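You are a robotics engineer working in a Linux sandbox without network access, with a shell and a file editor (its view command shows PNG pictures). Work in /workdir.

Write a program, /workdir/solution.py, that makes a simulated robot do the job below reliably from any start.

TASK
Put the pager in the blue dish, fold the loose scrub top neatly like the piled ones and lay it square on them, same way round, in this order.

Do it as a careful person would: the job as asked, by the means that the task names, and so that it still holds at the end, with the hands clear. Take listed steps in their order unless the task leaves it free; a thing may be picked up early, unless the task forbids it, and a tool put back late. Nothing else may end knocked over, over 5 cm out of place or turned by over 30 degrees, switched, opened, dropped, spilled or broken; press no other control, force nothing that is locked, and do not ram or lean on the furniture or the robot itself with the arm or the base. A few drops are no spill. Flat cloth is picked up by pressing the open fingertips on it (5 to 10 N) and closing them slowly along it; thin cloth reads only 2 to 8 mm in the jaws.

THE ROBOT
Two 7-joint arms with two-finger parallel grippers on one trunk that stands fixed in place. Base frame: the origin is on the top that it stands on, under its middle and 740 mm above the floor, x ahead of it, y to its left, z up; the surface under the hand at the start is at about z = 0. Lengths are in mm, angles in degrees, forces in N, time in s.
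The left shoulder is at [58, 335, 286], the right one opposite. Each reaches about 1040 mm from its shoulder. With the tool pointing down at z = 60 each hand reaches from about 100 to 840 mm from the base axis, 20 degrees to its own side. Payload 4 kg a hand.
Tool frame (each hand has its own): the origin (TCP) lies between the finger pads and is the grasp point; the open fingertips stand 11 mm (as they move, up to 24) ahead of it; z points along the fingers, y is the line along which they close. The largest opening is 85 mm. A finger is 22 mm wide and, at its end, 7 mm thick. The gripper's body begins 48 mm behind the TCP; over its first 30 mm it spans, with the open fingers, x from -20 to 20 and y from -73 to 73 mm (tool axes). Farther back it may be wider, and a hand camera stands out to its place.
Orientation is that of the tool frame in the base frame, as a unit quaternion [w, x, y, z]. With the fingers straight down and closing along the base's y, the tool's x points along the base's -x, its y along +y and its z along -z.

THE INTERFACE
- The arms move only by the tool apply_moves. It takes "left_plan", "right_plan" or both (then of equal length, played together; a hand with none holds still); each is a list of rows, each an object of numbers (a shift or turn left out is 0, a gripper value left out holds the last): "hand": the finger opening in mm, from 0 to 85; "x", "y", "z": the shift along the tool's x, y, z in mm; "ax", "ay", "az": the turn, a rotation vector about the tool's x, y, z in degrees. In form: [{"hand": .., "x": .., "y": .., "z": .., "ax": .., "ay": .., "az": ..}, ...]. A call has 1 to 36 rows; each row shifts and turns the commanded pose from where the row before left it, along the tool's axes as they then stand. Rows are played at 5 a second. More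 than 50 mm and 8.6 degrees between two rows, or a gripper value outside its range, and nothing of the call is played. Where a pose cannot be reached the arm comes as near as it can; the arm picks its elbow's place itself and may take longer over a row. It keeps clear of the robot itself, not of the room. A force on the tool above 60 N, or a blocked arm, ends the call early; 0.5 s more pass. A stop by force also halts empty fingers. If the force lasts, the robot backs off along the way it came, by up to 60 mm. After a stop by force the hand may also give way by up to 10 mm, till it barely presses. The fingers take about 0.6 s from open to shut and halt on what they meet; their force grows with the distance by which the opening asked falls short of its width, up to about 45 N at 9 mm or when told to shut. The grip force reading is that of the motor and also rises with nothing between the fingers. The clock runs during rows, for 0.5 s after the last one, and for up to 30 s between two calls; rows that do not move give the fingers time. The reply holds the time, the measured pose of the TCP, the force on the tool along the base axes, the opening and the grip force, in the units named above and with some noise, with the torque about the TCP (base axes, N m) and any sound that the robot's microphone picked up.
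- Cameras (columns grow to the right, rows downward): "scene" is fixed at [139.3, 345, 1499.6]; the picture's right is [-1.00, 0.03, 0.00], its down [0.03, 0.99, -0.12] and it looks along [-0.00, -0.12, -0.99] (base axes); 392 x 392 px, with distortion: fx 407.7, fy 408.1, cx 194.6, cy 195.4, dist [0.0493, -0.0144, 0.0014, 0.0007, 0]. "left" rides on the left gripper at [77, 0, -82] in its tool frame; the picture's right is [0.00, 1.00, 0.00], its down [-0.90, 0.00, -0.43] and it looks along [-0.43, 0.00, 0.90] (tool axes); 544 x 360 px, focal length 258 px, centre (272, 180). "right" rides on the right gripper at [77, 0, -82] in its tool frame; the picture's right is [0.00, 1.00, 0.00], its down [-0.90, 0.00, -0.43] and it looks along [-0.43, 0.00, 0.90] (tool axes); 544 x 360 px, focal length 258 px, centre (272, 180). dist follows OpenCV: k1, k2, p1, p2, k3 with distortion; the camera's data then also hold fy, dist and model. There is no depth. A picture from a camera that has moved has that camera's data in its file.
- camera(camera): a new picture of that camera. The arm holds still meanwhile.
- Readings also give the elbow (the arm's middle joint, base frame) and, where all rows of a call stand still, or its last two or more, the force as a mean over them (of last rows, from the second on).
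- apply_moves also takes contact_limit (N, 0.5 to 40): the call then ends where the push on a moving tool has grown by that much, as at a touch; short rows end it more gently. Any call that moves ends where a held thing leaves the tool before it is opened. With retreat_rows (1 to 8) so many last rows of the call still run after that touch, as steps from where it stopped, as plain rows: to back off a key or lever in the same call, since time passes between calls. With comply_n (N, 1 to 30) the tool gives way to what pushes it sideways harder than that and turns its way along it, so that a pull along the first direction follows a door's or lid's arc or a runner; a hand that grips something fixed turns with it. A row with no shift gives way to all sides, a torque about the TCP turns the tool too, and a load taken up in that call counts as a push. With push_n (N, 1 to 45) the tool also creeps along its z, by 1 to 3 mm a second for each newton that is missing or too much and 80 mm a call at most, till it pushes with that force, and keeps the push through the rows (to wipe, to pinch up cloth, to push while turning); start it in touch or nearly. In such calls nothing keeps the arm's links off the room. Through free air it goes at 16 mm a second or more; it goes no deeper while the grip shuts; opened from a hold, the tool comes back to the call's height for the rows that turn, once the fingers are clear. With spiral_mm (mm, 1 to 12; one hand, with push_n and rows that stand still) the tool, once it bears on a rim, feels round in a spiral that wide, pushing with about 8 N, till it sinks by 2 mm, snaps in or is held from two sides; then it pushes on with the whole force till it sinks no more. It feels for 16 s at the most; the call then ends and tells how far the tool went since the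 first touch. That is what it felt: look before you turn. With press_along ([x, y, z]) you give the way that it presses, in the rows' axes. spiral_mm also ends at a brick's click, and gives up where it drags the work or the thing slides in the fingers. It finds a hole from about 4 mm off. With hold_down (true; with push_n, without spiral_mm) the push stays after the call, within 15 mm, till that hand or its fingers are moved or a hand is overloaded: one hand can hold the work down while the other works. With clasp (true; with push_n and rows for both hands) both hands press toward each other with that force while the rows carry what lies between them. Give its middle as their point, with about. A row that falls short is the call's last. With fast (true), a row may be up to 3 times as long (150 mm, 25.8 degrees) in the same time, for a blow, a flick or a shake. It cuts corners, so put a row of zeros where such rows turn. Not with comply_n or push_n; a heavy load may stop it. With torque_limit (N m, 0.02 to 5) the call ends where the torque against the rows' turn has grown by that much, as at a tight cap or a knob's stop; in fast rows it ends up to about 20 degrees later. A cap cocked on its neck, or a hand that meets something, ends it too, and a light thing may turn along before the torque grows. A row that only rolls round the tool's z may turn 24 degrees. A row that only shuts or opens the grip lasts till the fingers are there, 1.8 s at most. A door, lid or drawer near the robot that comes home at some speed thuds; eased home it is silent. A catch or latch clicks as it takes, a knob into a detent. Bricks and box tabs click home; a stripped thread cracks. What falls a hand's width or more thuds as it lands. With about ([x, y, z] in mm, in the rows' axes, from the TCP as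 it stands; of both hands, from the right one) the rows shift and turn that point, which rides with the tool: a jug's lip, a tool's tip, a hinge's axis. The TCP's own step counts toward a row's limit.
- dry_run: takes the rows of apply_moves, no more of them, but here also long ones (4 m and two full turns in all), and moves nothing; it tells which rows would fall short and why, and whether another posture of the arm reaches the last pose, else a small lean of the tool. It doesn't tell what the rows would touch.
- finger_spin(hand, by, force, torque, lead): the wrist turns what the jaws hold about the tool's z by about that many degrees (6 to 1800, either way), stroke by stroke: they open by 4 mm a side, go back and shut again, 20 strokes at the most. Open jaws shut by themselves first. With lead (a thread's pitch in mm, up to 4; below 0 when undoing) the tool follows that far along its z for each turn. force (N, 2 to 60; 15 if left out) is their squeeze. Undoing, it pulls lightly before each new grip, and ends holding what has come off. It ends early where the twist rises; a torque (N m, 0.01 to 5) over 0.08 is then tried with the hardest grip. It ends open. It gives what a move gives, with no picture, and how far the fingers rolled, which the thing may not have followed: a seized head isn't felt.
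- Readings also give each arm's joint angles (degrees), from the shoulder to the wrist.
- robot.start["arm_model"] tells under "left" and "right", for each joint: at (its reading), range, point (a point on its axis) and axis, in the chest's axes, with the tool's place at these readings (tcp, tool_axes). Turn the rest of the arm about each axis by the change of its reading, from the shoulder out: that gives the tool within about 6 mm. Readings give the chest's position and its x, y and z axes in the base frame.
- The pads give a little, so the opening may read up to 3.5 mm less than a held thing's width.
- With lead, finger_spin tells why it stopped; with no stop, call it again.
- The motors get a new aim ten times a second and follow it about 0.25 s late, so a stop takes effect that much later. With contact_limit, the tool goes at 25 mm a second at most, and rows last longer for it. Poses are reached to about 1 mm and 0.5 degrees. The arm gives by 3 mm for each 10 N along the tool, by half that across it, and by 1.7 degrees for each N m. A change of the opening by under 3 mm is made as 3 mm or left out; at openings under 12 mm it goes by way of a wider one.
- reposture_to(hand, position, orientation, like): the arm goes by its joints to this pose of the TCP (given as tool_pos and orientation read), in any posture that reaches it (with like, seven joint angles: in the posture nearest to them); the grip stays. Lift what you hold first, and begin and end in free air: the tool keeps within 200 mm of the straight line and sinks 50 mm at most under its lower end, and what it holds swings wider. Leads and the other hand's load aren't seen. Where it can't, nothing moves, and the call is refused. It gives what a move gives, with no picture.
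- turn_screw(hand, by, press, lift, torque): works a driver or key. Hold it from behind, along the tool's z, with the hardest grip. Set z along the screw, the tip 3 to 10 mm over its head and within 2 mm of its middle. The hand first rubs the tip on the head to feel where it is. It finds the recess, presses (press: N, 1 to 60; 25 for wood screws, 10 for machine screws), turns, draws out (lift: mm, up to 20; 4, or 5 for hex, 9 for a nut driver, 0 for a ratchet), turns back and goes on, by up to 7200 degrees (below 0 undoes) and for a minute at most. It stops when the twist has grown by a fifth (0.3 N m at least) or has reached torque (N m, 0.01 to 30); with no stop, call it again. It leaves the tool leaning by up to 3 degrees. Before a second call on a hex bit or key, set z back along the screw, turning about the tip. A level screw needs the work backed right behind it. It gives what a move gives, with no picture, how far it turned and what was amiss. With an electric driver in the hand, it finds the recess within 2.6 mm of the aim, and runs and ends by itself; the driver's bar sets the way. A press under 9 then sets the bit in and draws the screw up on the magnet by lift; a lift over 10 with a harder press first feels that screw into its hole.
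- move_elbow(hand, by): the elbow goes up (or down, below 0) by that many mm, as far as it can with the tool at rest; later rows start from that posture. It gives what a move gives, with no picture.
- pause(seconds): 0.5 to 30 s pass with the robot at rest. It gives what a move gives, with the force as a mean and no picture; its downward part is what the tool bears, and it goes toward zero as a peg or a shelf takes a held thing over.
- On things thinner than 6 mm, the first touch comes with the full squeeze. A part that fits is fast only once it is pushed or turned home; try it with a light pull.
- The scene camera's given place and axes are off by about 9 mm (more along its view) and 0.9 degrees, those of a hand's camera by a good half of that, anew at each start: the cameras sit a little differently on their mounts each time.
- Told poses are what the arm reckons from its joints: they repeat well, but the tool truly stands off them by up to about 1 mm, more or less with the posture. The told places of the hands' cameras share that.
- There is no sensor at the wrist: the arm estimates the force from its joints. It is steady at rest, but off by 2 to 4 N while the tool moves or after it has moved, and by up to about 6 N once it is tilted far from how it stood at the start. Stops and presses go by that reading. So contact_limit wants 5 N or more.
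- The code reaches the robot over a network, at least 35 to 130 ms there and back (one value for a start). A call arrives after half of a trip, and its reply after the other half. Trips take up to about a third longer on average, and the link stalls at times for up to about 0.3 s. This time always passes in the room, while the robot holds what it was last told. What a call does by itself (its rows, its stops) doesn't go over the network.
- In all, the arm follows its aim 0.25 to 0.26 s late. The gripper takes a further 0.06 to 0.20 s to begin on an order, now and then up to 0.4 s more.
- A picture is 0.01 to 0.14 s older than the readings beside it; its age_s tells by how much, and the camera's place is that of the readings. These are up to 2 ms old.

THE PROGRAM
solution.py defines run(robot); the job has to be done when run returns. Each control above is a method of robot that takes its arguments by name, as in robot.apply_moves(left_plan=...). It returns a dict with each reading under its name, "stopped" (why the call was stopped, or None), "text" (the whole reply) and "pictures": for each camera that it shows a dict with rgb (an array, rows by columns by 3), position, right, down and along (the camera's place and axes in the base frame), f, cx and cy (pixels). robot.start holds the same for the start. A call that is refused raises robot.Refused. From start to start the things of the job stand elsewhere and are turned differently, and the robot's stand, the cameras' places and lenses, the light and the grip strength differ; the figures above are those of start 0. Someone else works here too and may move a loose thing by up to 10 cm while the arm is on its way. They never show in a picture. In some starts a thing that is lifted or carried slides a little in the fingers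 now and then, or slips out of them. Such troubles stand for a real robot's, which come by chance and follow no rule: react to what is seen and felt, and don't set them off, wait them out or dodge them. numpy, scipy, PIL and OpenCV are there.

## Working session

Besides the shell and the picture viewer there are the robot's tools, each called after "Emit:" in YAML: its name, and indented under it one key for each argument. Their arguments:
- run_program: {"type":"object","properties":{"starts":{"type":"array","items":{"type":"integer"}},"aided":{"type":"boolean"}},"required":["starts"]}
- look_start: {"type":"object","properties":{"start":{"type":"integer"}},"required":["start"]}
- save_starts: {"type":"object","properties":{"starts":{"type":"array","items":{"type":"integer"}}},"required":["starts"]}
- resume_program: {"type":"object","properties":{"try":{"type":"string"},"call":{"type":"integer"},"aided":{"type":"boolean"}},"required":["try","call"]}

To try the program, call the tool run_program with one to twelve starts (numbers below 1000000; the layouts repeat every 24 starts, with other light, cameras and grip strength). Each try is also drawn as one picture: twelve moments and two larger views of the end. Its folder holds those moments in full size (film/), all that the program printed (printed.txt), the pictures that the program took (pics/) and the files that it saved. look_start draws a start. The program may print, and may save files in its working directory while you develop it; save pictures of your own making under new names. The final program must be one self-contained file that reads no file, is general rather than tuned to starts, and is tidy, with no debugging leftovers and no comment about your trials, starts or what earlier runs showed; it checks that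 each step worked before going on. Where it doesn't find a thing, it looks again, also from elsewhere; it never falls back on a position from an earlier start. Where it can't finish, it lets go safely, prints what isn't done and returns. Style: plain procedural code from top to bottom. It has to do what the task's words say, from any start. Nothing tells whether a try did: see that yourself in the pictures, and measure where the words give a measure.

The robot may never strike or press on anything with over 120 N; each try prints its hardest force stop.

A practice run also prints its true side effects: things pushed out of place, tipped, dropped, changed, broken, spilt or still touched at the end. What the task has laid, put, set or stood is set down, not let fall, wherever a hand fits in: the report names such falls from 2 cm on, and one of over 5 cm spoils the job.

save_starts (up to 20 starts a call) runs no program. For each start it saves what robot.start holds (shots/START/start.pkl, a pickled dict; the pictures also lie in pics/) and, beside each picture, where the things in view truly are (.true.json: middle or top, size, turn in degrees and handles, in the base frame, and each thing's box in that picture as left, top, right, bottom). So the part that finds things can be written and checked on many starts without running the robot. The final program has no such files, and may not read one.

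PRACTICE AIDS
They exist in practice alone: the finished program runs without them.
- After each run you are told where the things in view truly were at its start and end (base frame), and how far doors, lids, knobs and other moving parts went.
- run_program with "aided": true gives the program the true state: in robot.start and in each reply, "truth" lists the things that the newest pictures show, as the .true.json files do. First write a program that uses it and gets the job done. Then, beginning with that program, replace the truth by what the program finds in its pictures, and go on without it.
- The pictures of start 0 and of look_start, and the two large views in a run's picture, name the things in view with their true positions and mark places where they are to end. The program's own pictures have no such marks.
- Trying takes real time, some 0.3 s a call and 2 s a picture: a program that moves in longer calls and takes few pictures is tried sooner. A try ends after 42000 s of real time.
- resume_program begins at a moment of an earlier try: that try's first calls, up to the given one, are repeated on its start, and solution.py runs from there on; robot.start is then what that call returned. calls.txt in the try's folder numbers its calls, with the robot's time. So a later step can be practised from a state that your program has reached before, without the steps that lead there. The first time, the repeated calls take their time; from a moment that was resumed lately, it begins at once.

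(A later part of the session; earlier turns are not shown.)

View /workdir/dev/t.png

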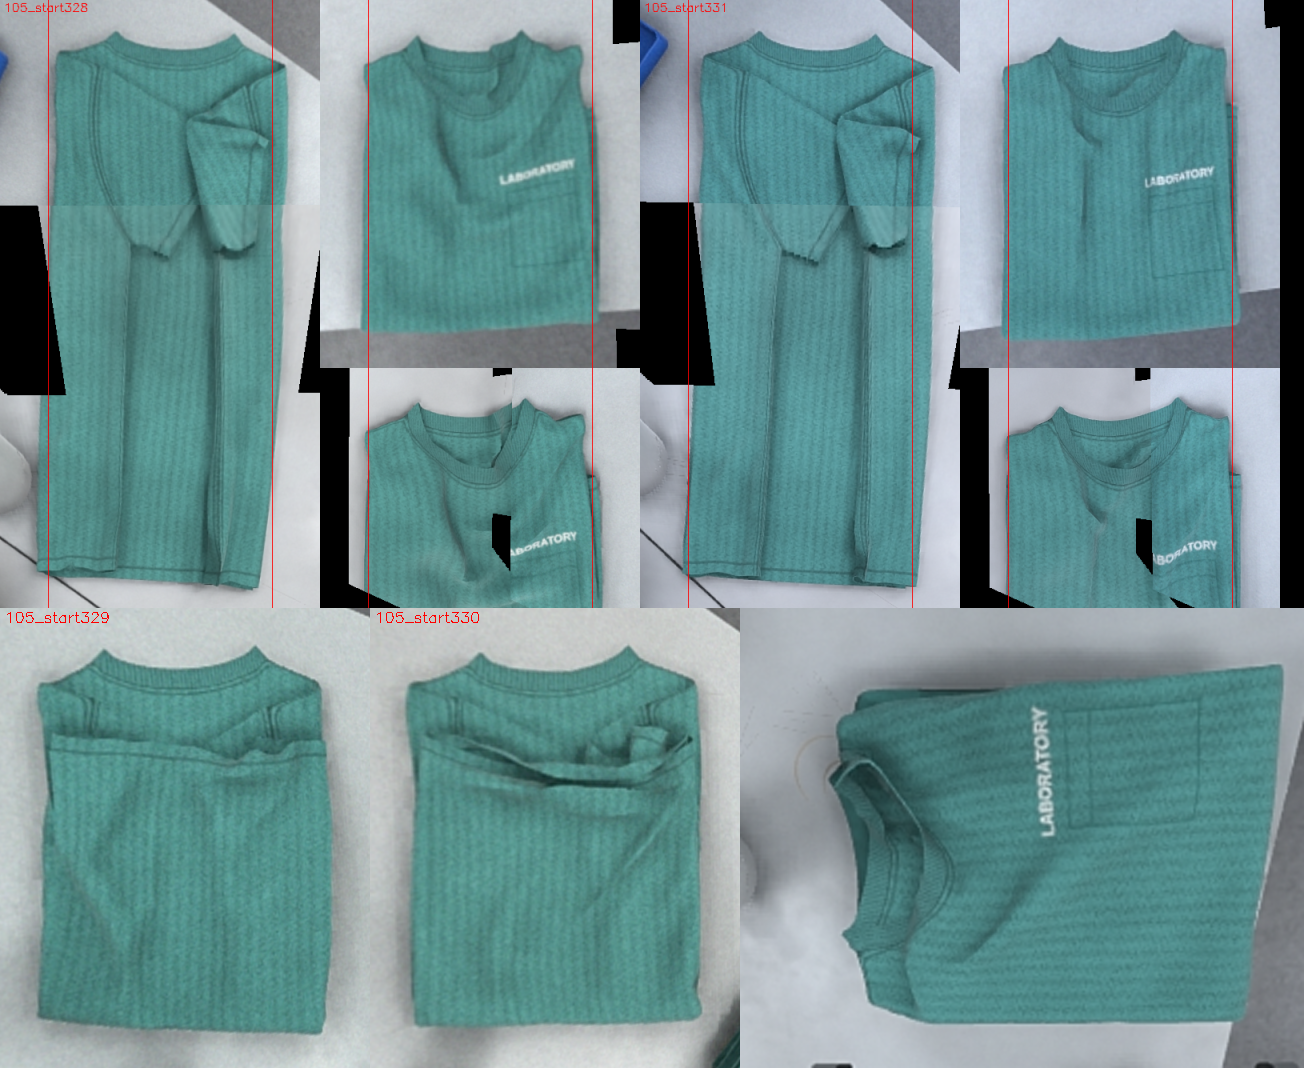

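```bash
cd /workdir; for r in runs/05[5-7]* runs/06[1-7]* runs/07[1-4]*; do [ -f $r/log.txt ] && echo "$(basename $r) $(grep CORNERS $r/log.txt | tail -1 | cut -c1-150)"; done; grep -n "corners" -A12 shots/*/pics/000_scene.true.json 2>/dev/null | head -60
```

```text
055_start64    CORNERS ((-168 -143 16) (116 -135 8) (88 132 2) (-165 141 17)) neck (126 2) H ((88 52) (75 -58)) 0.25
056_start29    CORNERS ((-173 -151 67) (157 -127 70) (141 146 65) (-186 138 78)) neck (164 11) H ((114 77) (121 -62)) 0.3
056_start51    CORNERS ((-176 136 74) (-169 -151 65) (143 -143 58) (143 123 60)) neck (161 1) H ((81 45) (85 -64)) 0.29
057_start64    CORNERS ((-168 143 91) (-167 -144 73) (157 -139 59) (163 111 64)) neck (149 4) H ((88 54) (91 -52)) 0.29
061_start211    CORNERS ((-192 138 71) (-181 -150 70) (133 -128 65) (147 135 57)) neck (144 10) H ((67 45) (70 -54)) 0.3
062_start87    CORNERS ((-163 138 73) (-148 -145 87) (117 -139 59) (155 143 58)) neck (140 14) H ((100 54) (97 -46)) 0.27
062_start88    CORNERS ((-177 141 65) (-178 -154 77) (153 -129 65) (156 123 60)) neck (165 0) H ((81 53) (81 -58)) 0.31
063_start87    CORNERS ((-172 155 62) (-172 -131 78) (107 -139 51) (104 148 74)) neck (114 13) H ((67 57) (66 -49)) 0.26
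064_start87    CORNERS ((-174 155 68) (-174 -130 83) (125 -141 54) (126 140 70)) neck (139 9) H ((83 53) (82 -48)) 0.28
065_start87    CORNERS ((-174 155 67) (-175 -129 82) (87 -144 59) (123 145 68)) neck (112 18) H ((88 57) (71 -45)) 0.26
066_start87    CORNERS ((-176 155 67) (-176 -130 82) (84 -143 59) (128 140 70)) neck (111 19) H ((86 57) (69 -45)) 0.26
067_start87    CORNERS ((-176 155 68) (-175 -130 82) (127 -140 50) (129 138 70)) neck (135 10) H ((87 55) (80 -49)) 0.28
071_start307    CORNERS ((-187 136 70) (-175 -152 62) (115 -147 58) (120 132 60)) neck (120 -16) H ((76 34) (72 -56)) 0.27
072_start307    CORNERS ((-181 138 71) (-172 -150 62) (107 -149 64) (120 125 60)) neck (112 -10) H ((53 37) (58 -47)) 0.26
073_start307    CORNERS ((-183 136 71) (-171 -151 62) (114 -147 67) (109 135 69)) neck (120 -12) H ((61 32) (64 -52)) 0.27
074_start307    CORNERS ((-181 137 71) (-172 -150 61) (116 -147 64) (110 134 61)) neck (122 -14) H ((61 34) (63 -53)) 0.27
shots/0/pics/000_scene.true.json:1:{"time_s": 0.0, "things": [{"name": "pager", "centre": [153.0, -58.0, 10.0], "size": [72.0, 46.0, 20.0], "yaw": 83.0, "tilt": 0, "foot_top_z": [0.0, 20.0], "box": [186, 122, 199, 143]}, {"name": "dish", "top": [181.0, 627.0, 4.0], "size": [104.0, 144.0], "yaw": 62.0}, {"name": "teal scrub top", "centre": [327.0, 241.0, 7.0], "corners": [[579.0, 374.0, 2.0], [238.0, 491.0, 24.0], [125.0, 44.0, 10.0], [368.0, -84.0, 3.0]], "top_z": 48.0, "own_corners": [[579.0, 374.0, 2.0], [370.0, -76.0, 2.0], [387.0, -66.0, 5.0], [279.0, 303.0, 9.0]], "lies_open": 0.49, "neck": [513.0, 298.0, 6.0], "box": [78, 132, 201, 273]}, {"name": "blue dish", "centre": [181.0, 627.0, 13.0], "size": [110.0, 150.0, 25.0], "yaw": 62.0, "tilt": 0, "foot_top_z": [0.0, 25.0], "box": [165, 300, 217, 348]}, {"name": "folded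 teal scrub top", "centre": [349.0, -310.0, 49.0], "size": [286.0, 372.0, 20.0], "yaw": 95.0, "tilt": 0, "foot_top_z": [39.0, 59.0], "box": [86, 26, 188, 103]}, {"name": "folded teal scrub top", "centre": [340.0, -312.0, 29.0], "size": [286.0, 372.0, 20.0], "yaw": 96.0, "tilt": 0, "foot_top_z": [16.0, 41.0], "box": [115, 44, 189, 108]}, {"name": "folded teal scrub top", "centre": [334.0, -316.0, 9.0], "size": [286.0, 372.0, 20.0], "yaw": 93.0, "tilt": 0, "foot_top_z": [-4.0, 22.0], "box": [141, 45, 189, 105]}]}
--
shots/1/pics/000_scene.true.json:1:{"time_s": 0.0, "things": [{"name": "pager", "centre": [182.0, -93.0, 10.0], "size": [72.0, 46.0, 20.0], "yaw": 125.0, "tilt": 0, "foot_top_z": [0.0, 20.0], "box": [87, 153, 113, 171]}, {"name": "dish", "top": [234.0, 628.0, 4.0], "size": [104.0, 144.0], "yaw": 78.0}, {"name": "teal scrub top", "centre": [327.0, 241.0, 7.0], "corners": [[579.0, 374.0, 2.0], [238.0, 491.0, 24.0], [125.0, 44.0, 10.0], [368.0, -84.0, 3.0]], "top_z": 48.0, "own_corners": [[579.0, 374.0, 2.0], [370.0, -76.0, 2.0], [387.0, -66.0, 5.0], [279.0, 303.0, 9.0]], "lies_open": 0.49, "neck": [513.0, 298.0, 6.0], "box": [52, 178, 229, 376]}, {"name": "blue dish", "centre": [234.0, 628.0, 13.0], "size": [110.0, 150.0, 25.0], "yaw": 78.0, "tilt": 0, "foot_top_z": [0.0, 25.0], "box": [233, 308, 304, 380]}, {"name": "folded teal scrub top", "centre": [379.0, -333.0, 49.0], "size": [286.0, 372.0, 20.0], "yaw": 93.0, "tilt": 0, "foot_top_z": [39.0, 59.0], "box": [-4, 102, 62, 201]}, {"name": "folded teal scrub top", "centre": [369.0, -333.0, 29.0], "size": [286.0, 372.0, 20.0], "yaw": 94.0, "tilt": 0, "foot_top_z": [16.0, 41.0], "box": [-4, 130, 64, 209]}, {"name": "folded teal scrub top", "centre": [364.0, -336.0, 9.0], "size": [286.0, 372.0, 20.0], "yaw": 91.0,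 "tilt": 0, "foot_top_z": [-4.0, 22.0], "box": [-4, 108, 65, 210]}]}
--
shots/10/pics/000_scene.true.json:1:{"time_s": 0.0, "things": [{"name": "pager", "centre": [166.0, -141.0, 10.0], "size": [72.0, 46.0, 20.0], "yaw": 131.0, "tilt": 0, "foot_top_z": [0.0, 20.0], "box": [232, 83, 253, 111]}, {"name": "dish", "top": [308.0, 608.0, 4.0], "size": [104.0, 144.0], "yaw": 52.0}, {"name": "teal scrub top", "centre": [313.0, 275.0, 7.0], "corners": [[568.0, 400.0, 2.0], [231.0, 527.0, 24.0], [105.0, 84.0, 10.0], [344.0, -51.0, 3.0]], "top_z": 48.0, "own_corners": [[568.0, 400.0, 2.0], [346.0, -44.0, 2.0], [363.0, -33.0, 5.0], [267.0, 338.0, 9.0]], "lies_open": 0.49, "neck": [500.0, 326.0, 6.0], "box": [35, 97, 227, 294]}, {"name": "blue dish", "centre": [308.0, 608.0, 13.0], "size": [110.0, 150.0, 25.0], "yaw": 52.0, "tilt": 0, "foot_top_z": [0.0, 25.0], "box": [51, 274, 108, 339]}]}
--
shots/11/pics/000_scene.true.json:1:{"time_s": 0.0, "things": [{"name": "pager", "centre": [99.0, -69.0, 10.0], "size": [72.0, 46.0, 20.0], "yaw": 67.0, "tilt": 0, "foot_top_z": [0.0, 20.0], "box": [84, 169, 112, 195]}, {"name": "dish", "top": [200.0, 590.0, 4.0], "size": [104.0, 144.0], "yaw": 89.0}, {"name": "teal scrub top", "centre": [314.0, 270.0, 7.0], "corners": [[571.0, 393.0, 2.0], [235.0, 523.0, 25.0], [105.0, 81.0, 10.0], [343.0, -56.0, 3.0]], "top_z": 48.0, "own_corners": [[571.0, 393.0, 2.0], [345.0, -49.0, 2.0], [362.0, -39.0, 5.0], [269.0, 334.0, 9.0]], "lies_open": 0.49, "neck": [502.0, 319.0, 6.0], "box": [69, 202, 275, 395]}, {"name": "blue dish", "centre": [200.0, 590.0, 13.0], "size": [110.0, 150.0, 25.0], "yaw": 89.0, "tilt": 0, "foot_top_z": [0.0, 25.0], "box": [274, 265, 330, 332]}]}
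--
shots/12/pics/000_scene.true.json:1:{"time_s": 0.0, "things": [{"name": "pager", "centre": [103.0, -17.0, 10.0], "size": [72.0, 46.0, 20.0], "yaw": 86.0, "tilt": 0, "foot_top_z": [0.0, 20.0], "box": [242, 189, 264, 207]}, {"name": "dish", "top": [224.0, 629.0, 4.0], "size": [104.0, 144.0], "yaw": 100.0}, {"name": "teal scrub top", "centre": [308.0, 284.0, 7.0], "corners": [[557.0, 420.0, 2.0], [214.0, 532.0, 24.0], [109.0, 84.0, 10.0], [354.0, -40.0, 3.0]], "top_z": 48.0, "own_corners": [[557.0, 420.0, 2.0], [355.0, -33.0, 2.0], [372.0, -22.0, 5.0], [258.0, 345.0, 9.0]], "lies_open": 0.48, "neck": [492.0, 343.0, 6.0], "box": [101, 138, 230, 241]}, {"name": "blue dish", "centre": [224.0, 629.0, 13.0], "size": [110.0, 150.0, 25.0], "yaw": 100.0, "tilt": 0, "foot_top_z": [0.0, 25.0], "box": [62, 222, 109, 271]}, {"name": "folded teal scrub top", "centre": [394.0, -320.0, 49.0], "size": [286.0, 372.0, 20.0], "yaw": 90.0, "tilt": 0, "foot_top_z": [39.0, 59.0], "box": [239, 51, 337, 146]}, {"name": "folded teal scrub top", "centre": [385.0, -316.0, 29.0], "size": [286.0, 372.0, 20.0], "yaw": 91.0, "tilt": 0, "foot_top_z": [16.0, 41.0], "box": [244, 99, 323, 148]}, {"name": "folded teal scrub top", "centre": [378.0, -319.0, 9.0], "size": [286.0, 372.0, 20.0], "yaw": 88.0, "tilt": 0, "foot_top_z": [-4.0, 22.0], "box": [249, 110, 331, 151]}]}
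--
shots/13/pics/000_scene.true.json:1:{"time_s": 0.0, "things": [{"name": "pager", "centre": [205.0, -90.0, 10.0], "size": [72.0, 46.0, 20.0], "yaw": 65.0, "tilt": 0, "foot_top_z": [0.0, 20.0], "box": [118, 194, 141, 212]}, {"name": "dish", "top": [360.0, 613.0, 4.0], "size": [104.0, 144.0], "yaw": 66.0}, {"name": "teal scrub top", "centre": [327.0, 242.0, 7.0], "corners": [[578.0, 374.0, 2.0], [238.0, 491.0, 24.0], [125.0, 45.0, 10.0], [368.0, -84.0, 3.0]], "top_z": 48.0, "own_corners": [[578.0, 374.0, 2.0], [370.0, -76.0, 2.0], [387.0, -66.0, 5.0], [279.0, 303.0, 9.0]], "lies_open": 0.49, "neck": [513.0, 298.0, 6.0], "box": [153, 177, 302, 298]}, {"name": "blue dish", "centre": [360.0, 613.0, 13.0], "size": [110.0, 150.0, 25.0], "yaw": 66.0, "tilt": 0, "foot_top_z": [0.0, 25.0], "box": [315, 200, 355, 250]}, {"name": "folded teal scrub top", "centre": [367.0, -321.0, 49.0], "size": [286.0, 372.0, 20.0], "yaw": 87.0, "tilt": 0, "foot_top_z": [39.0, 59.0], "box": [16, 208, 104, 318]}, {"name": "folded teal scrub top", "centre": [357.0, -313.0, 29.0], "size": [286.0, 372.0, 20.0], "yaw": 88.0, "tilt": 0, "foot_top_z": [16.0, 41.0], "box": [104, 226, 109, 310]}]}
--
shots/14/pics/000_scene.true.json:1:{"time_s": 0.0, "things": [{"name": "pager", "centre": [136.0, -50.0, 10.0], "size": [72.0, 46.0, 20.0], "yaw": 125.0, "tilt": 0, "foot_top_z": [0.0, 20.0], "box": [108, 150, 131, 166]}, {"name": "dish", "top": [347.0, 670.0, 4.0], "size": [104.0, 144.0], "yaw": 58.0}, {"name": "teal scrub top", "centre": [326.0, 270.0, 7.0], "corners": [[574.0, 408.0, 2.0], [231.0, 517.0, 24.0], [129.0, 68.0, 10.0], [375.0, -54.0, 3.0]], "top_z": 48.0, "own_corners": [[574.0, 408.0, 2.0], [377.0, -47.0, 2.0], [393.0, -36.0, 5.0], [277.0, 330.0, 9.0]], "lies_open": 0.49, "neck": [511.0, 331.0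, 6.0], "box": [78, 175, 253, 355]}, {"name": "blue dish", "centre": [347.0, 670.0, 13.0], "size": [110.0, 150.0, 25.0], "yaw": 58.0, "tilt": 0, "foot_top_z": [0.0, 25.0], "box": [248, 311, 305, 366]}]}
--
shots/15/pics/000_scene.true.json:1:{"time_s": 0.0, "things": [{"name": "pager", "centre": [455.0, -462.0, 10.0], "size": [72.0, 46.0, 20.0], "yaw": -171.0, "tilt": 0, "foot_top_z": [0.0, 20.0], "box": [290, 269, 316, 293]}, {"name": "dish", "top": [127.0, 195.0, 4.0], "size": [104.0, 144.0], "yaw": 138.0}, {"name": "teal scrub top", "centre": [319.0, -69.0, 7.0], "corners": [[405.0, 202.0, 2.0], [80.0, 46.0, 24.0], [315.0, -351.0, 10.0], [577.0, -271.0, 3.0]], "top_z": 48.0, "own_corners": [[405.0, 202.0, 2.0], [573.0, -264.0, 2.0], [578.0, -245.0, 5.0], [242.0, -59.0, 9.0]], "lies_open": 0.49, "neck": [412.0, 102.0, 6.0], "box": [145, 122, 308, 265]}, {"name": "folded teal scrub top", "centre": [725.0, -490.0, 49.0], "size": [286.0, 372.0, 20.0], "yaw": 149.0, "tilt": 0, "foot_top_z": [39.0, 59.0], "box": [340, 227, 394, 312]}, {"name": "folded teal scrub top", "centre": [715.0, -492.0, 29.0], "size": [286.0, 372.0, 20.0], "yaw": 150.0, "tilt": 0, "foot_top_z": [16.0, 41.0], "box": [335, 224, 360, 311]}, {"name": "folded teal scrub top", "centre": [719.0, -503.0, 9.0], "size": [286.0, 372.0, 20.0], "yaw": 147.0, "tilt": 0, "foot_top_z": [-4.0, 22.0], "box": [334, 248, 394, 316]}, {"name": "blue dish", "centre": [127.0, 195.0, 13.0], "size": [110.0, 150.0, 25.0], "yaw": 138.0, "tilt": 0, "foot_top_z": [0.0, 25.0], "box": [123, 126, 164, 170]}]}
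--
shots/16/pics/000_scene.true.json:1:{"time_s": 0.0, "things": [{"name": "pager", "centre": [467.0, -474.0, 10.0], "size": [72.0, 46.0, 20.0], "yaw": 148.0, "tilt": 0, "foot_top_z": [0.0, 20.0], "box": [51, 106, 79, 128]}, {"name": "dish", "top": [76.0, 154.0, 4.0], "size": [104.0, 144.0], "yaw": 146.0}, {"name": "teal scrub top", "centre": [306.0, -88.0, 7.0], "corners": [[390.0, 183.0, 2.0], [69.0, 33.0, 14.0], [303.0, -370.0, 10.0], [565.0, -288.0, 3.0]], "top_z": 48.0, "own_corners": [[390.0, 183.0, 2.0], [561.0, -282.0, 2.0], [565.0, -262.0, 5.0], [228.0, -79.0, 9.0]], "lies_open": 0.49, "neck": [397.0, 83.0, 6.0], "box": [28, 141, 213, 319]}, {"name": "folded teal scrub top", "centre": [765.0, -453.0, 49.0], "size": [286.0, 372.0, 20.0], "yaw": 144.0, "tilt": 0, "foot_top_z": [39.0, 59.0], "box": [-4, 85, 26, 144]}]}
--
shots/17/pics/000_scene.true.json:1:{"time_s": 0.0, "things": [{"name": "pager", "centre": [180.0, -106.0, 10.0], "size": [72.0, 46.0, 20.0], "yaw": 93.0, "tilt": 0, "foot_top_z": [0.0, 20.0], "box": [251, 201, 269, 216]}, {"name": "dish", "top": [389.0, 662.0, 4.0], "size": [104.0, 144.0], "yaw": 88.0}, {"name": "teal scrub top", "centre": [327.0, 241.0, 7.0], "corners": [[579.0, 374.0, 2.0], [238.0, 491.0, 24.0], [125.0, 44.0, 10.0], [368.0, -84.0, 3.0]], "top_z": 48.0, "own_corners": [[579.0, 374.0, 2.0], [370.0, -76.0, 2.0], [387.0, -66.0, 5.0], [279.0, 303.0, 9.0]], "lies_open": 0.49, "neck": [513.0, 298.0, 6.0], "box": [119, 168, 237, 248]}, {"name": "blue dish", "centre": [389.0, 662.0, 13.0], "size": [110.0, 150.0, 25.0], "yaw": 88.0, "tilt": 0, "foot_top_z": [0.0, 25.0], "box": [61, 207, 94, 247]}, {"name": "folded teal scrub top", "centre": [379.0, -295.0, 49.0], "size": [286.0, 372.0, 20.0], "yaw": 95.0, "tilt": 0, "foot_top_z": [39.0,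 59.0], "box": [238, 120, 321, 194]}, {"name": "folded teal scrub top", "centre": [370.0, -297.0, 29.0], "size": [286.0, 372.0, 20.0], "yaw": 96.0, "tilt": 0, "foot_top_z": [16.0, 41.0], "box": [239, 152, 311, 195]}, {"name": "folded teal scrub top", "centre": [365.0, -301.0, 9.0], "size": [286.0, 372.0, 20.0], "yaw": 93.0, "tilt": 0, "foot_top_z": [-4.0, 22.0], "box": [244, 161, 318, 198]}]}
--
shots/18/pics/000_scene.true.json:1:{"time_s": 0.0, "things": [{"name": "pager", "centre": [178.0, -82.0, 10.0], "size": [72.0, 46.0, 20.0], "yaw": 89.0, "tilt": 0, "foot_top_z": [0.0, 20.0], "box": [245, 196, 266, 212]}, {"name": "dish", "top": [269.0, 613.0, 4.0], "size": [104.0, 144.0], "yaw": 58.0}, {"name": "teal scrub top", "centre": [327.0, 241.0, 7.0], "corners": [[579.0, 374.0, 2.0], [238.0, 491.0, 24.0], [125.0, 44.0, 10.0], [368.0, -84.0, 3.0]], "top_z": 48.0, "own_corners": [[579.0, 374.0, 2.0], [370.0, -76.0, 2.0], [387.0, -66.0, 5.0], [279.0, 303.0, 9.0]], "lies_open": 0.49, "neck": [513.0, 298.0, 6.0], "box": [109, 154, 239, 240]}, {"name": "blue dish", "centre": [269.0, 613.0, 13.0], "size": [110.0, 150.0, 25.0], "yaw": 58.0, "tilt": 0, "foot_top_z": [0.0, 25.0], "box": [61, 214, 103, 258]}, {"name": "folded teal scrub top", "centre": [350.0, -319.0, 49.0], "size": [286.0, 372.0, 20.0], "yaw": 90.0, "tilt": 0, "foot_top_z": [39.0, 59.0], "box": [247, 111, 339, 191]}, {"name": "folded teal scrub top", "centre": [341.0, -315.0, 29.0], "size": [286.0, 372.0, 20.0], "yaw": 91.0, "tilt": 0, "foot_top_z": [16.0, 41.0], "box": [245, 127, 325, 194]}, {"name": "folded teal scrub top", "centre": [334.0, -318.0, 9.0], "size": [286.0, 372.0, 20.0], "yaw": 88.0, "tilt": 0, "foot_top_z": [-4.0, 22.0], "box": [259, 159, 334, 196]}]}
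--
shots/19/pics/000_scene.true.json:1:{"time_s": 0.0, "things": [{"name": "pager", "centre": [428.0, -456.0, 10.0], "size": [72.0, 46.0, 20.0], "yaw": 155.0, "tilt": 0, "foot_top_z": [0.0, 20.0], "box": [145, 85, 164, 105]}, {"name": "dish", "top": [46.0, 163.0, 4.0], "size": [104.0, 144.0], "yaw": 144.0}, {"name": "teal scrub top", "centre": [305.0, -89.0, 7.0], "corners": [[371.0, 188.0, 2.0], [58.0, 8.0, 24.0], [321.0, -370.0, 10.0], [577.0, -271.0, 3.0]], "top_z": 48.0, "own_corners": [[371.0, 188.0, 2.0], [572.0, -265.0, 2.0], [575.0, -246.0, 5.0], [227.0, -84.0, 9.0]], "lies_open": 0.49, "neck": [385.0, 88.0, 6.0], "box": [98, 121, 199, 243]}, {"name": "folded teal scrub top", "centre": [751.0, -487.0, 49.0], "size": [286.0, 372.0, 20.0], "yaw": 151.0, "tilt": 0, "foot_top_z": [39.0, 59.0], "box": [31, 10, 132, 105]}, {"name": "folded teal scrub top", "centre": [740.0, -487.0, 29.0], "size": [286.0, 372.0, 20.0], "yaw": 152.0, "tilt": 0, "foot_top_z": [16.0, 41.0], "box": [67, 46, 134, 108]}, {"name": "folded teal scrub top", "centre": [744.0, -497.0, 9.0], "size": [286.0, 372.0, 20.0], "yaw": 149.0, "tilt": 0, "foot_top_z": [-4.0, 22.0], "box": [81, 25, 135, 103]}]}
< truncated lines 40-45 >
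..."foot_top_z": [-4.0, 22.0]}]}
--
shots/22/pics/000_scene.true.json:1:{"time_s": 0.0, "things": [{"name": "pager", "centre": [78.0, -157.0, 10.0], "size": [72.0, 46.0, 20.0], "yaw": -135.0, "tilt": 0, "foot_top_z": [0.0, 20.0], "box": [98, 170, 118, 189]}, {"name": "dish", "top": [421.0, 606.0, 4.0], "size": [104.0, 144.0], "yaw": 59.0}, {"name": "teal scrub top", "centre": [327.0, 241.0, 7.0], "corners": [[579.0, 374.0, 2.0], [238.0, 491.0, 24.0], [125.0, 44.0, 10.0], [368.0, -84.0, 3.0]], "top_z": 48.0, "own_corners": [[579.0, 374.0, 2.0], [370.0, -76.0, 2.0], [387.0, -66.0, 5.0], [279.0, 303.0, 9.0]], "lies_open": 0.49, "neck": [513.0, 298.0, 6.0], "box": [138, 187, 274, 295]}, {"name": "blue dish", "centre": [421.0, 606.0, 13.0], "size": [110.0, 150.0, 25.0], "yaw": 59.0, "tilt": 0, "foot_top_z": [0.0, 25.0], "box": [284, 226, 326, 272]}, {"name": "folded teal scrub top", "centre": [400.0, -301.0, 49.0], "size": [286.0, 372.0, 20.0], "yaw": 90.0, "tilt": 0, "foot_top_z": [39.0, 59.0], "box": [26, 216, 105, 316]}]}
--
shots/23/pics/000_scene.true.json:1:{"time_s": 0.0, "things": [{"name": "pager", "centre": [174.0, -60.0, 10.0], "size": [72.0, 46.0, 20.0], "yaw": 106.0, "tilt": 0, "foot_top_z": [0.0, 20.0], "box": [220, 98, 239, 124]}, {"name": "dish", "top": [284.0, 668.0, 4.0], "size": [104.0, 144.0], "yaw": 72.0}, {"name": "teal scrub top", "centre": [327.0, 241.0, 7.0], "corners": [[579.0, 374.0, 2.0], [238.0, 491.0, 24.0], [125.0, 44.0, 10.0], [368.0, -84.0, 3.0]], "top_z": 48.0, "own_corners": [[579.0, 374.0, 2.0], [370.0, -76.0, 2.0], [387.0, -66.0, 5.0], [279.0, 303.0, 9.0]], "lies_open": 0.49, "neck": [513.0, 298.0, 6.0], "box": [44, 75, 228, 263]}, {"name": "blue dish", "centre": [284.0, 668.0, 13.0], "size": [110.0, 150.0, 25.0], "yaw": 72.0, "tilt": 0, "foot_top_z":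 [0.0, 25.0], "box": [47, 278, 111, 342]}, {"name": "folded teal scrub top", "centre": [393.0, -304.0, 49.0], "size": [286.0, 372.0, 20.0], "yaw": 88.0, "tilt": 0, "foot_top_z": [39.0, 59.0], "box": [157, -3, 268, 64]}, {"name": "folded teal scrub top", "centre": [383.0, -298.0, 29.0], "size": [286.0, 372.0, 20.0], "yaw": 89.0, "tilt": 0, "foot_top_z": [16.0, 41.0], "box": [176, 15, 266, 68]}, {"name": "folded teal scrub top", "centre": [377.0, -300.0, 9.0], "size": [286.0, 372.0, 20.0], "yaw": 87.0, "tilt": 0, "foot_top_z": [-4.0, 22.0], "box": [190, -3, 268, 71]}]}
--
shots/24/pics/000_scene.true.json:1:{"time_s": 0.0, "things": [{"name": "pager", "centre": [153.0, -58.0, 10.0], "size": [72.0, 46.0, 20.0], "yaw": 83.0, "tilt": 0, "foot_top_z": [0.0, 20.0], "box": [108, 158, 135, 185]}, {"name": "dish", "top": [181.0, 627.0, 4.0], "size": [104.0, 144.0], "yaw": 62.0}, {"name": "teal scrub top", "centre": [327.0, 241.0, 7.0], "corners": [[579.0, 374.0, 2.0], [238.0, 491.0, 24.0], [125.0, 44.0, 10.0], [368.0, -84.0, 3.0]], "top_z": 48.0, "own_corners": [[579.0, 374.0, 2.0], [370.0, -76.0, 2.0], [387.0, -66.0, 5.0], [279.0, 303.0, 9.0]], "lies_open": 0.49, "neck": [513.0, 298.0, 6.0], "box": [58, 187, 215, 392]}, {"name": "blue dish", "centre": [181.0, 627.0, 13.0], "size": [110.0, 150.0, 25.0], "yaw": 62.0, "tilt": 0, "foot_top_z": [0.0, 25.0], "box": [257, 319, 328, 380]}, {"name": "folded teal scrub top", "centre": [349.0, -310.0, 49.0], "size": [286.0, 372.0, 20.0], "yaw": 95.0, "tilt": 0, "foot_top_z": [39.0, 59.0], "box": [-5, 101, 81, 223]}, {"name": "folded teal scrub top", "centre": [340.0, -312.0, 29.0], "size": [286.0, 372.0, 20.0], "yaw": 96.0, "tilt": 0, "foot_top_z": [16.0, 41.0], "box": [-5, 131, 83, 227]}, {"name": "folded teal scrub top", "centre": [334.0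, -316.0, 9.0], "size": [286.0, 372.0, 20.0], "yaw": 93.0, "tilt": 0, "foot_top_z": [-4.0, 22.0], "box": [-2, 108, 84, 227]}]}
--
shots/27/pics/000_scene.true.json:1:{"time_s": 0.0, "things": [{"name": "pager", "centre": [439.0, -435.0, 10.0], "size": [72.0, 46.0, 20.0], "yaw": -171.0, "tilt": 0, "foot_top_z": [0.0, 20.0], "box": [293, 112, 314, 136]}, {"name": "dish", "top": [124.0, 208.0, 4.0], "size": [104.0, 144.0], "yaw": 150.0}, {"name": "teal scrub top", "centre": [343.0, -93.0, 7.0], "corners": [[428.0, 178.0, 2.0], [104.0, 20.0, 24.0], [340.0, -375.0, 10.0], [603.0, -294.0, 3.0]], "top_z": 48.0, "own_corners": [[428.0, 178.0, 2.0], [598.0, -287.0, 2.0], [603.0, -268.0, 5.0], [266.0, -83.0, 9.0]], "lies_open": 0.49, "neck": [435.0, 78.0, 6.0], "box": [116, 81, 289, 235]}, {"name": "folded teal scrub top", "centre": [775.0, -483.0, 49.0], "size": [286.0, 372.0, 20.0], "yaw": 141.0, "tilt": 0, "foot_top_z": [39.0, 59.0], "box": [244, -5, 368, 72]}, {"name": "folded teal scrub top", "centre": [770.0, -492.0, 29.0], "size": [286.0, 372.0, 20.0], "yaw": 142.0, "tilt": 0, "foot_top_z": [16.0, 41.0], "box": [242, 26, 364, 75]}]}
--
shots/3/pics/000_scene.true.json:1:{"time_s": 0.0, "things": [{"name": "pager", "centre": [439.0, -435.0, 10.0], "size": [72.0, 46.0, 20.0], "yaw": -171.0, "tilt": 0, "foot_top_z": [0.0, 20.0], "box": [67, 187, 87, 209]}, {"name": "dish", "top": [124.0, 208.0, 4.0], "size": [104.0, 144.0], "yaw": 150.0}, {"name": "teal scrub top", "centre": [343.0, -93.0, 7.0], "corners": [[428.0, 178.0, 2.0], [104.0, 20.0, 24.0], [340.0, -375.0, 10.0], [602.0, -294.0, 3.0]], "top_z": 48.0, "own_corners": [[428.0, 178.0, 2.0], [598.0, -287.0, 2.0], [603.0, -268.0, 5.0], [266.0, -83.0, 9.0]], "lies_open": 0.49, "neck": [435.0, 78.0, 6.0], "box": [80, 183, 231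, 290]}, {"name": "folded teal scrub top", "centre": [774.0, -484.0, 49.0], "size": [286.0, 372.0, 20.0], "yaw": 141.0, "tilt": 0, "foot_top_z": [39.0, 59.0], "box": [-5, 212, 51, 325]}, {"name": "folded teal scrub top", "centre": [770.0, -492.0, 29.0], "size": [286.0, 372.0, 20.0], "yaw": 142.0, "tilt": 0, "foot_top_z": [16.0, 41.0], "box": [-3, 212, 56, 325]}, {"name": "folded teal scrub top", "centre": [769.0, -498.0, 9.0], "size": [286.0, 372.0, 20.0], "yaw": 139.0, "tilt": 0, "foot_top_z": [-4.0, 22.0], "box": [20, 212, 50, 269]}]}
--
shots/4/pics/000_scene.true.json:1:{"time_s": 0.0, "things": [{"name": "pager", "centre": [280.0, -105.0, 10.0], "size": [72.0, 46.0, 20.0], "yaw": 110.0, "tilt": 0, "foot_top_z": [0.0, 20.0], "box": [183, 110, 196, 130]}, {"name": "dish", "top": [384.0, 651.0, 4.0], "size": [104.0, 144.0], "yaw": 117.0}, {"name": "teal scrub top", "centre": [327.0, 241.0, 7.0], "corners": [[579.0, 374.0, 2.0], [238.0, 491.0, 24.0], [125.0, 44.0, 10.0], [368.0, -84.0, 3.0]], "top_z": 48.0, "own_corners": [[579.0, 374.0, 2.0], [370.0, -76.0, 2.0], [387.0, -66.0, 5.0], [279.0, 303.0, 9.0]], "lies_open": 0.49, "neck": [513.0, 298.0, 6.0], "box": [102, 125, 226, 278]}, {"name": "blue dish", "centre": [384.0, 651.0, 13.0], "size": [110.0, 150.0, 25.0], "yaw": 117.0, "tilt": 0, "foot_top_z": [0.0, 25.0], "box": [128, 296, 173, 343]}, {"name": "folded teal scrub top", "centre": [358.0, -318.0, 49.0], "size": [286.0, 372.0, 20.0], "yaw": 99.0, "tilt": 0, "foot_top_z": [39.0, 59.0], "box": [123, 25, 219, 99]}, {"name": "folded teal scrub top", "centre": [350.0, -317.0, 29.0], "size": [286.0, 372.0, 20.0], "yaw": 100.0, "tilt": 0, "foot_top_z": [16.0, 41.0], "box": [159, 78, 218, 100]}, {"name": "folded teal scrub top", "centre": [345.0, -327.0, 9.0], "size": [286.0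, 372.0, 20.0], "yaw": 97.0, "tilt": 0, "foot_top_z": [-4.0, 22.0], "box": [176, 47, 219, 101]}]}
--
shots/5/pics/000_scene.true.json:1:{"time_s": 0.0, "things": [{"name": "pager", "centre": [109.0, -15.0, 10.0], "size": [72.0, 46.0, 20.0], "yaw": 80.0, "tilt": 0, "foot_top_z": [0.0, 20.0], "box": [107, 147, 133, 170]}, {"name": "dish", "top": [390.0, 648.0, 4.0], "size": [104.0, 144.0], "yaw": 68.0}, {"name": "teal scrub top", "centre": [298.0, 258.0, 7.0], "corners": [[549.0, 391.0, 2.0], [216.0, 511.0, 14.0], [97.0, 61.0, 10.0], [340.0, -67.0, 3.0]], "top_z": 48.0, "own_corners": [[549.0, 391.0, 2.0], [341.0, -59.0, 2.0], [358.0, -48.0, 5.0], [250.0, 320.0, 9.0]], "lies_open": 0.49, "neck": [484.0, 315.0, 6.0], "box": [68, 166, 255, 348]}, {"name": "blue dish", "centre": [390.0, 648.0, 13.0], "size": [110.0, 150.0, 25.0], "yaw": 68.0, "tilt": 0, "foot_top_z": [0.0, 25.0], "box": [241, 307, 305, 373]}, {"name": "folded teal scrub top", "centre": [382.0, -334.0, 49.0], "size": [286.0, 372.0, 20.0], "yaw": 86.0, "tilt": 0, "foot_top_z": [39.0, 59.0], "box": [-3, 128, 39, 232]}, {"name": "folded teal scrub top", "centre": [372.0, -325.0, 29.0], "size": [286.0, 372.0, 20.0], "yaw": 87.0, "tilt": 0, "foot_top_z": [16.0, 41.0], "box": [-3, 192, 32, 241]}, {"name": "folded teal scrub top", "centre": [367.0, -327.0, 9.0], "size": [286.0, 372.0, 20.0], "yaw": 84.0, "tilt": 0, "foot_top_z": [-4.0, 22.0], "box": [11, 195, 33, 223]}]}
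--
shots/51/pics/000_scene.true.json:1:{"time_s": 0.0, "things": [{"name": "pager", "centre": [439.0, -435.0, 10.0], "size": [72.0, 46.0, 20.0], "yaw": -171.0, "tilt": 0, "foot_top_z": [0.0, 20.0], "box": [285, 282, 313, 307]}, {"name": "dish", "top": [124.0, 208.0, 4.0], "size": [104.0, 144.0], "yaw": 150.0}, {"name": "teal scrub top", "centre": [343.0, -93.0, 7.0], "corners": [[428.0, 178.0, 2.0], [104.0, 20.0, 24.0], [340.0, -375.0, 10.0], [603.0, -294.0, 3.0]], "top_z": 48.0, "own_corners": [[428.0, 178.0, 2.0], [598.0, -287.0, 2.0], [603.0, -268.0, 5.0], [266.0, -83.0, 9.0]], "lies_open": 0.49, "neck": [435.0, 78.0, 6.0], "box": [153, 130, 295, 260]}, {"name": "folded teal scrub top", "centre": [775.0, -483.0, 49.0], "size": [286.0, 372.0, 20.0], "yaw": 141.0, "tilt": 0, "foot_top_z": [39.0, 59.0], "box": [354, 208, 395, 312]}, {"name": "folded teal scrub top", "centre": [770.0, -492.0, 29.0], "size": [286.0, 372.0, 20.0], "yaw": 142.0, "tilt": 0, "foot_top_z": [16.0, 41.0], "box": [350, 209, 377, 320]}, {"name": "folded teal scrub top", "centre": [769.0, -498.0, 9.0], "size": [286.0, 372.0, 20.0], "yaw": 139.0, "tilt": 0, "foot_top_z": [-4.0, 22.0], "box": [348, 278, 366, 320]}]}
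--
shots/6/pics/000_scene.true.json:1:{"time_s": 0.0, "things": [{"name": "pager", "centre": [127.0, -61.0, 10.0], "size": [72.0, 46.0, 20.0], "yaw": 81.0, "tilt": 0, "foot_top_z": [0.0, 20.0], "box": [238, 155, 258, 173]}, {"name": "dish", "top": [180.0, 608.0, 4.0], "size": [104.0, 144.0], "yaw": 120.0}, {"name": "teal scrub top", "centre": [301.0, 279.0, 7.0], "corners": [[549.0, 418.0, 2.0], [204.0, 526.0, 24.0], [105.0, 76.0, 10.0], [352.0, -45.0, 3.0]], "top_z": 48.0, "own_corners": [[549.0, 418.0, 2.0], [353.0, -38.0, 2.0], [370.0, -26.0, 5.0], [251.0, 339.0, 9.0]], "lies_open": 0.49, "neck": [485.0, 340.0, 6.0], "box": [124, 132, 231, 250]}, {"name": "blue dish", "centre": [180.0, 608.0, 13.0], "size": [110.0, 150.0, 25.0], "yaw": 120.0, "tilt": 0, "foot_top_z": [0.0, 25.0], "box": [105, 251, 149, 287]}, {"name": "folded teal scrub top", "centre": [358.0, -327.0, 49.0], "size": [286.0, 372.0, 20.0], "yaw": 92.0, "tilt": 0, "foot_top_z": [39.0, 59.0], "box": [209, 44, 299, 127]}, {"name": "folded teal scrub top", "centre": [349.0, -325.0, 29.0], "size": [286.0, 372.0, 20.0], "yaw": 93.0, "tilt": 0, "foot_top_z": [16.0, 41.0], "box": [215, 95, 292, 129]}, {"name": "folded teal scrub top", "centre": [343.0, -328.0, 9.0], "size": [286.0, 372.0, 20.0], "yaw": 90.0, "tilt": 0, "foot_top_z": [-4.0, 22.0], "box": [225, 91, 295, 131]}]}
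--
shots/7/pics/000_scene.true.json:1:{"time_s": 0.0, "things": [{"name": "pager", "centre": [163.0, -39.0, 10.0], "size": [72.0, 46.0, 20.0], "yaw": 100.0, "tilt": 0, "foot_top_z": [0.0, 20.0], "box": [240, 213, 262, 229]}, {"name": "dish", "top": [388.0, 634.0, 4.0], "size": [104.0, 144.0], "yaw": 120.0}, {"name": "teal scrub top", "centre": [324.0, 268.0, 7.0], "corners": [[580.0, 392.0, 2.0], [243.0, 521.0, 24.0], [116.0, 78.0, 10.0], [355.0, -58.0, 3.0]], "top_z": 48.0, "own_corners": [[580.0, 392.0, 2.0], [357.0, -51.0, 2.0], [374.0, -40.0, 5.0], [278.0, 331.0, 9.0]], "lies_open": 0.48, "neck": [512.0, 319.0, 6.0], "box": [100, 138, 249, 236]}, {"name": "blue dish", "centre": [388.0, 634.0, 13.0], "size": [110.0, 150.0, 25.0], "yaw": 120.0, "tilt": 0, "foot_top_z": [0.0, 25.0], "box": [53, 156, 96, 200]}]}
--
shots/8/pics/000_scene.true.json:1:{"time_s": 0.0, "things": [{"name": "pager", "centre": [64.0, -101.0, 10.0], "size": [72.0, 46.0, 20.0], "yaw": -114.0, "tilt": 0, "foot_top_z": [0.0, 20.0], "box": [140, 262, 168, 288]}, {"name": "dish", "top": [273.0, 624.0, 4.0], "size": [104.0, 144.0], "yaw": 103.0}, {"name": "teal scrub top", "centre": [283.0, 264.0, 7.0], "corners": [[532.0, 400.0, 2.0], [189.0, 512.0, 24.0], [84.0, 64.0, 10.0], [329.0, -60.0, 3.0]], "top_z": 48.0, "own_corners": [[532.0, 400.0, 2.0], [331.0, -53.0, 2.0], [347.0, -42.0, 5.0], [233.0, 325.0, 9.0]], "lies_open": 0.49, "neck": [467.0, 324.0, 6.0], "box": [185, 126, 354, 291]}, {"name": "blue dish", "centre": [273.0, 624.0, 13.0], "size": [110.0, 150.0, 25.0], "yaw": 103.0, "tilt": 0, "foot_top_z": [0.0, 25.0], "box": [283, 92, 334, 132]}]}
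--
shots/9/pics/000_scene.true.json:1:{"time_s": 0.0, "things": [{"name": "pager", "centre": [273.0, -113.0, 10.0], "size": [72.0, 46.0, 20.0], "yaw": 124.0, "tilt": 0, "foot_top_z": [0.0, 20.0], "box": [249, 151, 267, 171]}, {"name": "dish", "top": [184.0, 637.0, 4.0], "size": [104.0, 144.0], "yaw": 99.0}, {"name": "teal scrub top", "centre": [342.0, 270.0, 7.0], "corners": [[595.0, 397.0, 2.0], [257.0, 521.0, 24.0], [136.0, 77.0, 10.0], [377.0, -56.0, 3.0]], "top_z": 48.0, "own_corners": [[595.0, 397.0, 2.0], [379.0, -48.0, 2.0], [396.0, -38.0, 5.0], [294.0, 332.0, 9.0]], "lies_open": 0.48, "neck": [528.0, 323.0, 6.0], "box": [107, 137, 235, 220]}, {"name": "blue dish", "centre": [184.0, 637.0, 13.0], "size": [110.0, 150.0, 25.0], "yaw": 99.0, "tilt": 0, "foot_top_z": [0.0, 25.0], "box": [64, 230, 110, 280]}, {"name": "folded teal scrub top", "centre": [371.0, -333.0, 49.0], "size": [286.0, 372.0, 20.0], "yaw": 95.0, "tilt": 0, "foot_top_z": [39.0, 59.0], "box": [247, 73, 348, 162]}, {"name": "folded teal scrub top", "centre": [362.0, -336.0, 29.0], "size": [286.0, 372.0, 20.0], "yaw": 96.0, "tilt": 0, "foot_top_z": [16.0, 41.0], "box": [246, 100, 336, 164]}, {"name": "folded teal scrub top", "centre": [356.0, -339.0, 9.0], "size": [286.0, 372.0, 20.0], "yaw": 93.0, "tilt": 0, "foot_top_z": [-4.0, 22.0], "box": [261, 128, 343, 167]}]}
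```

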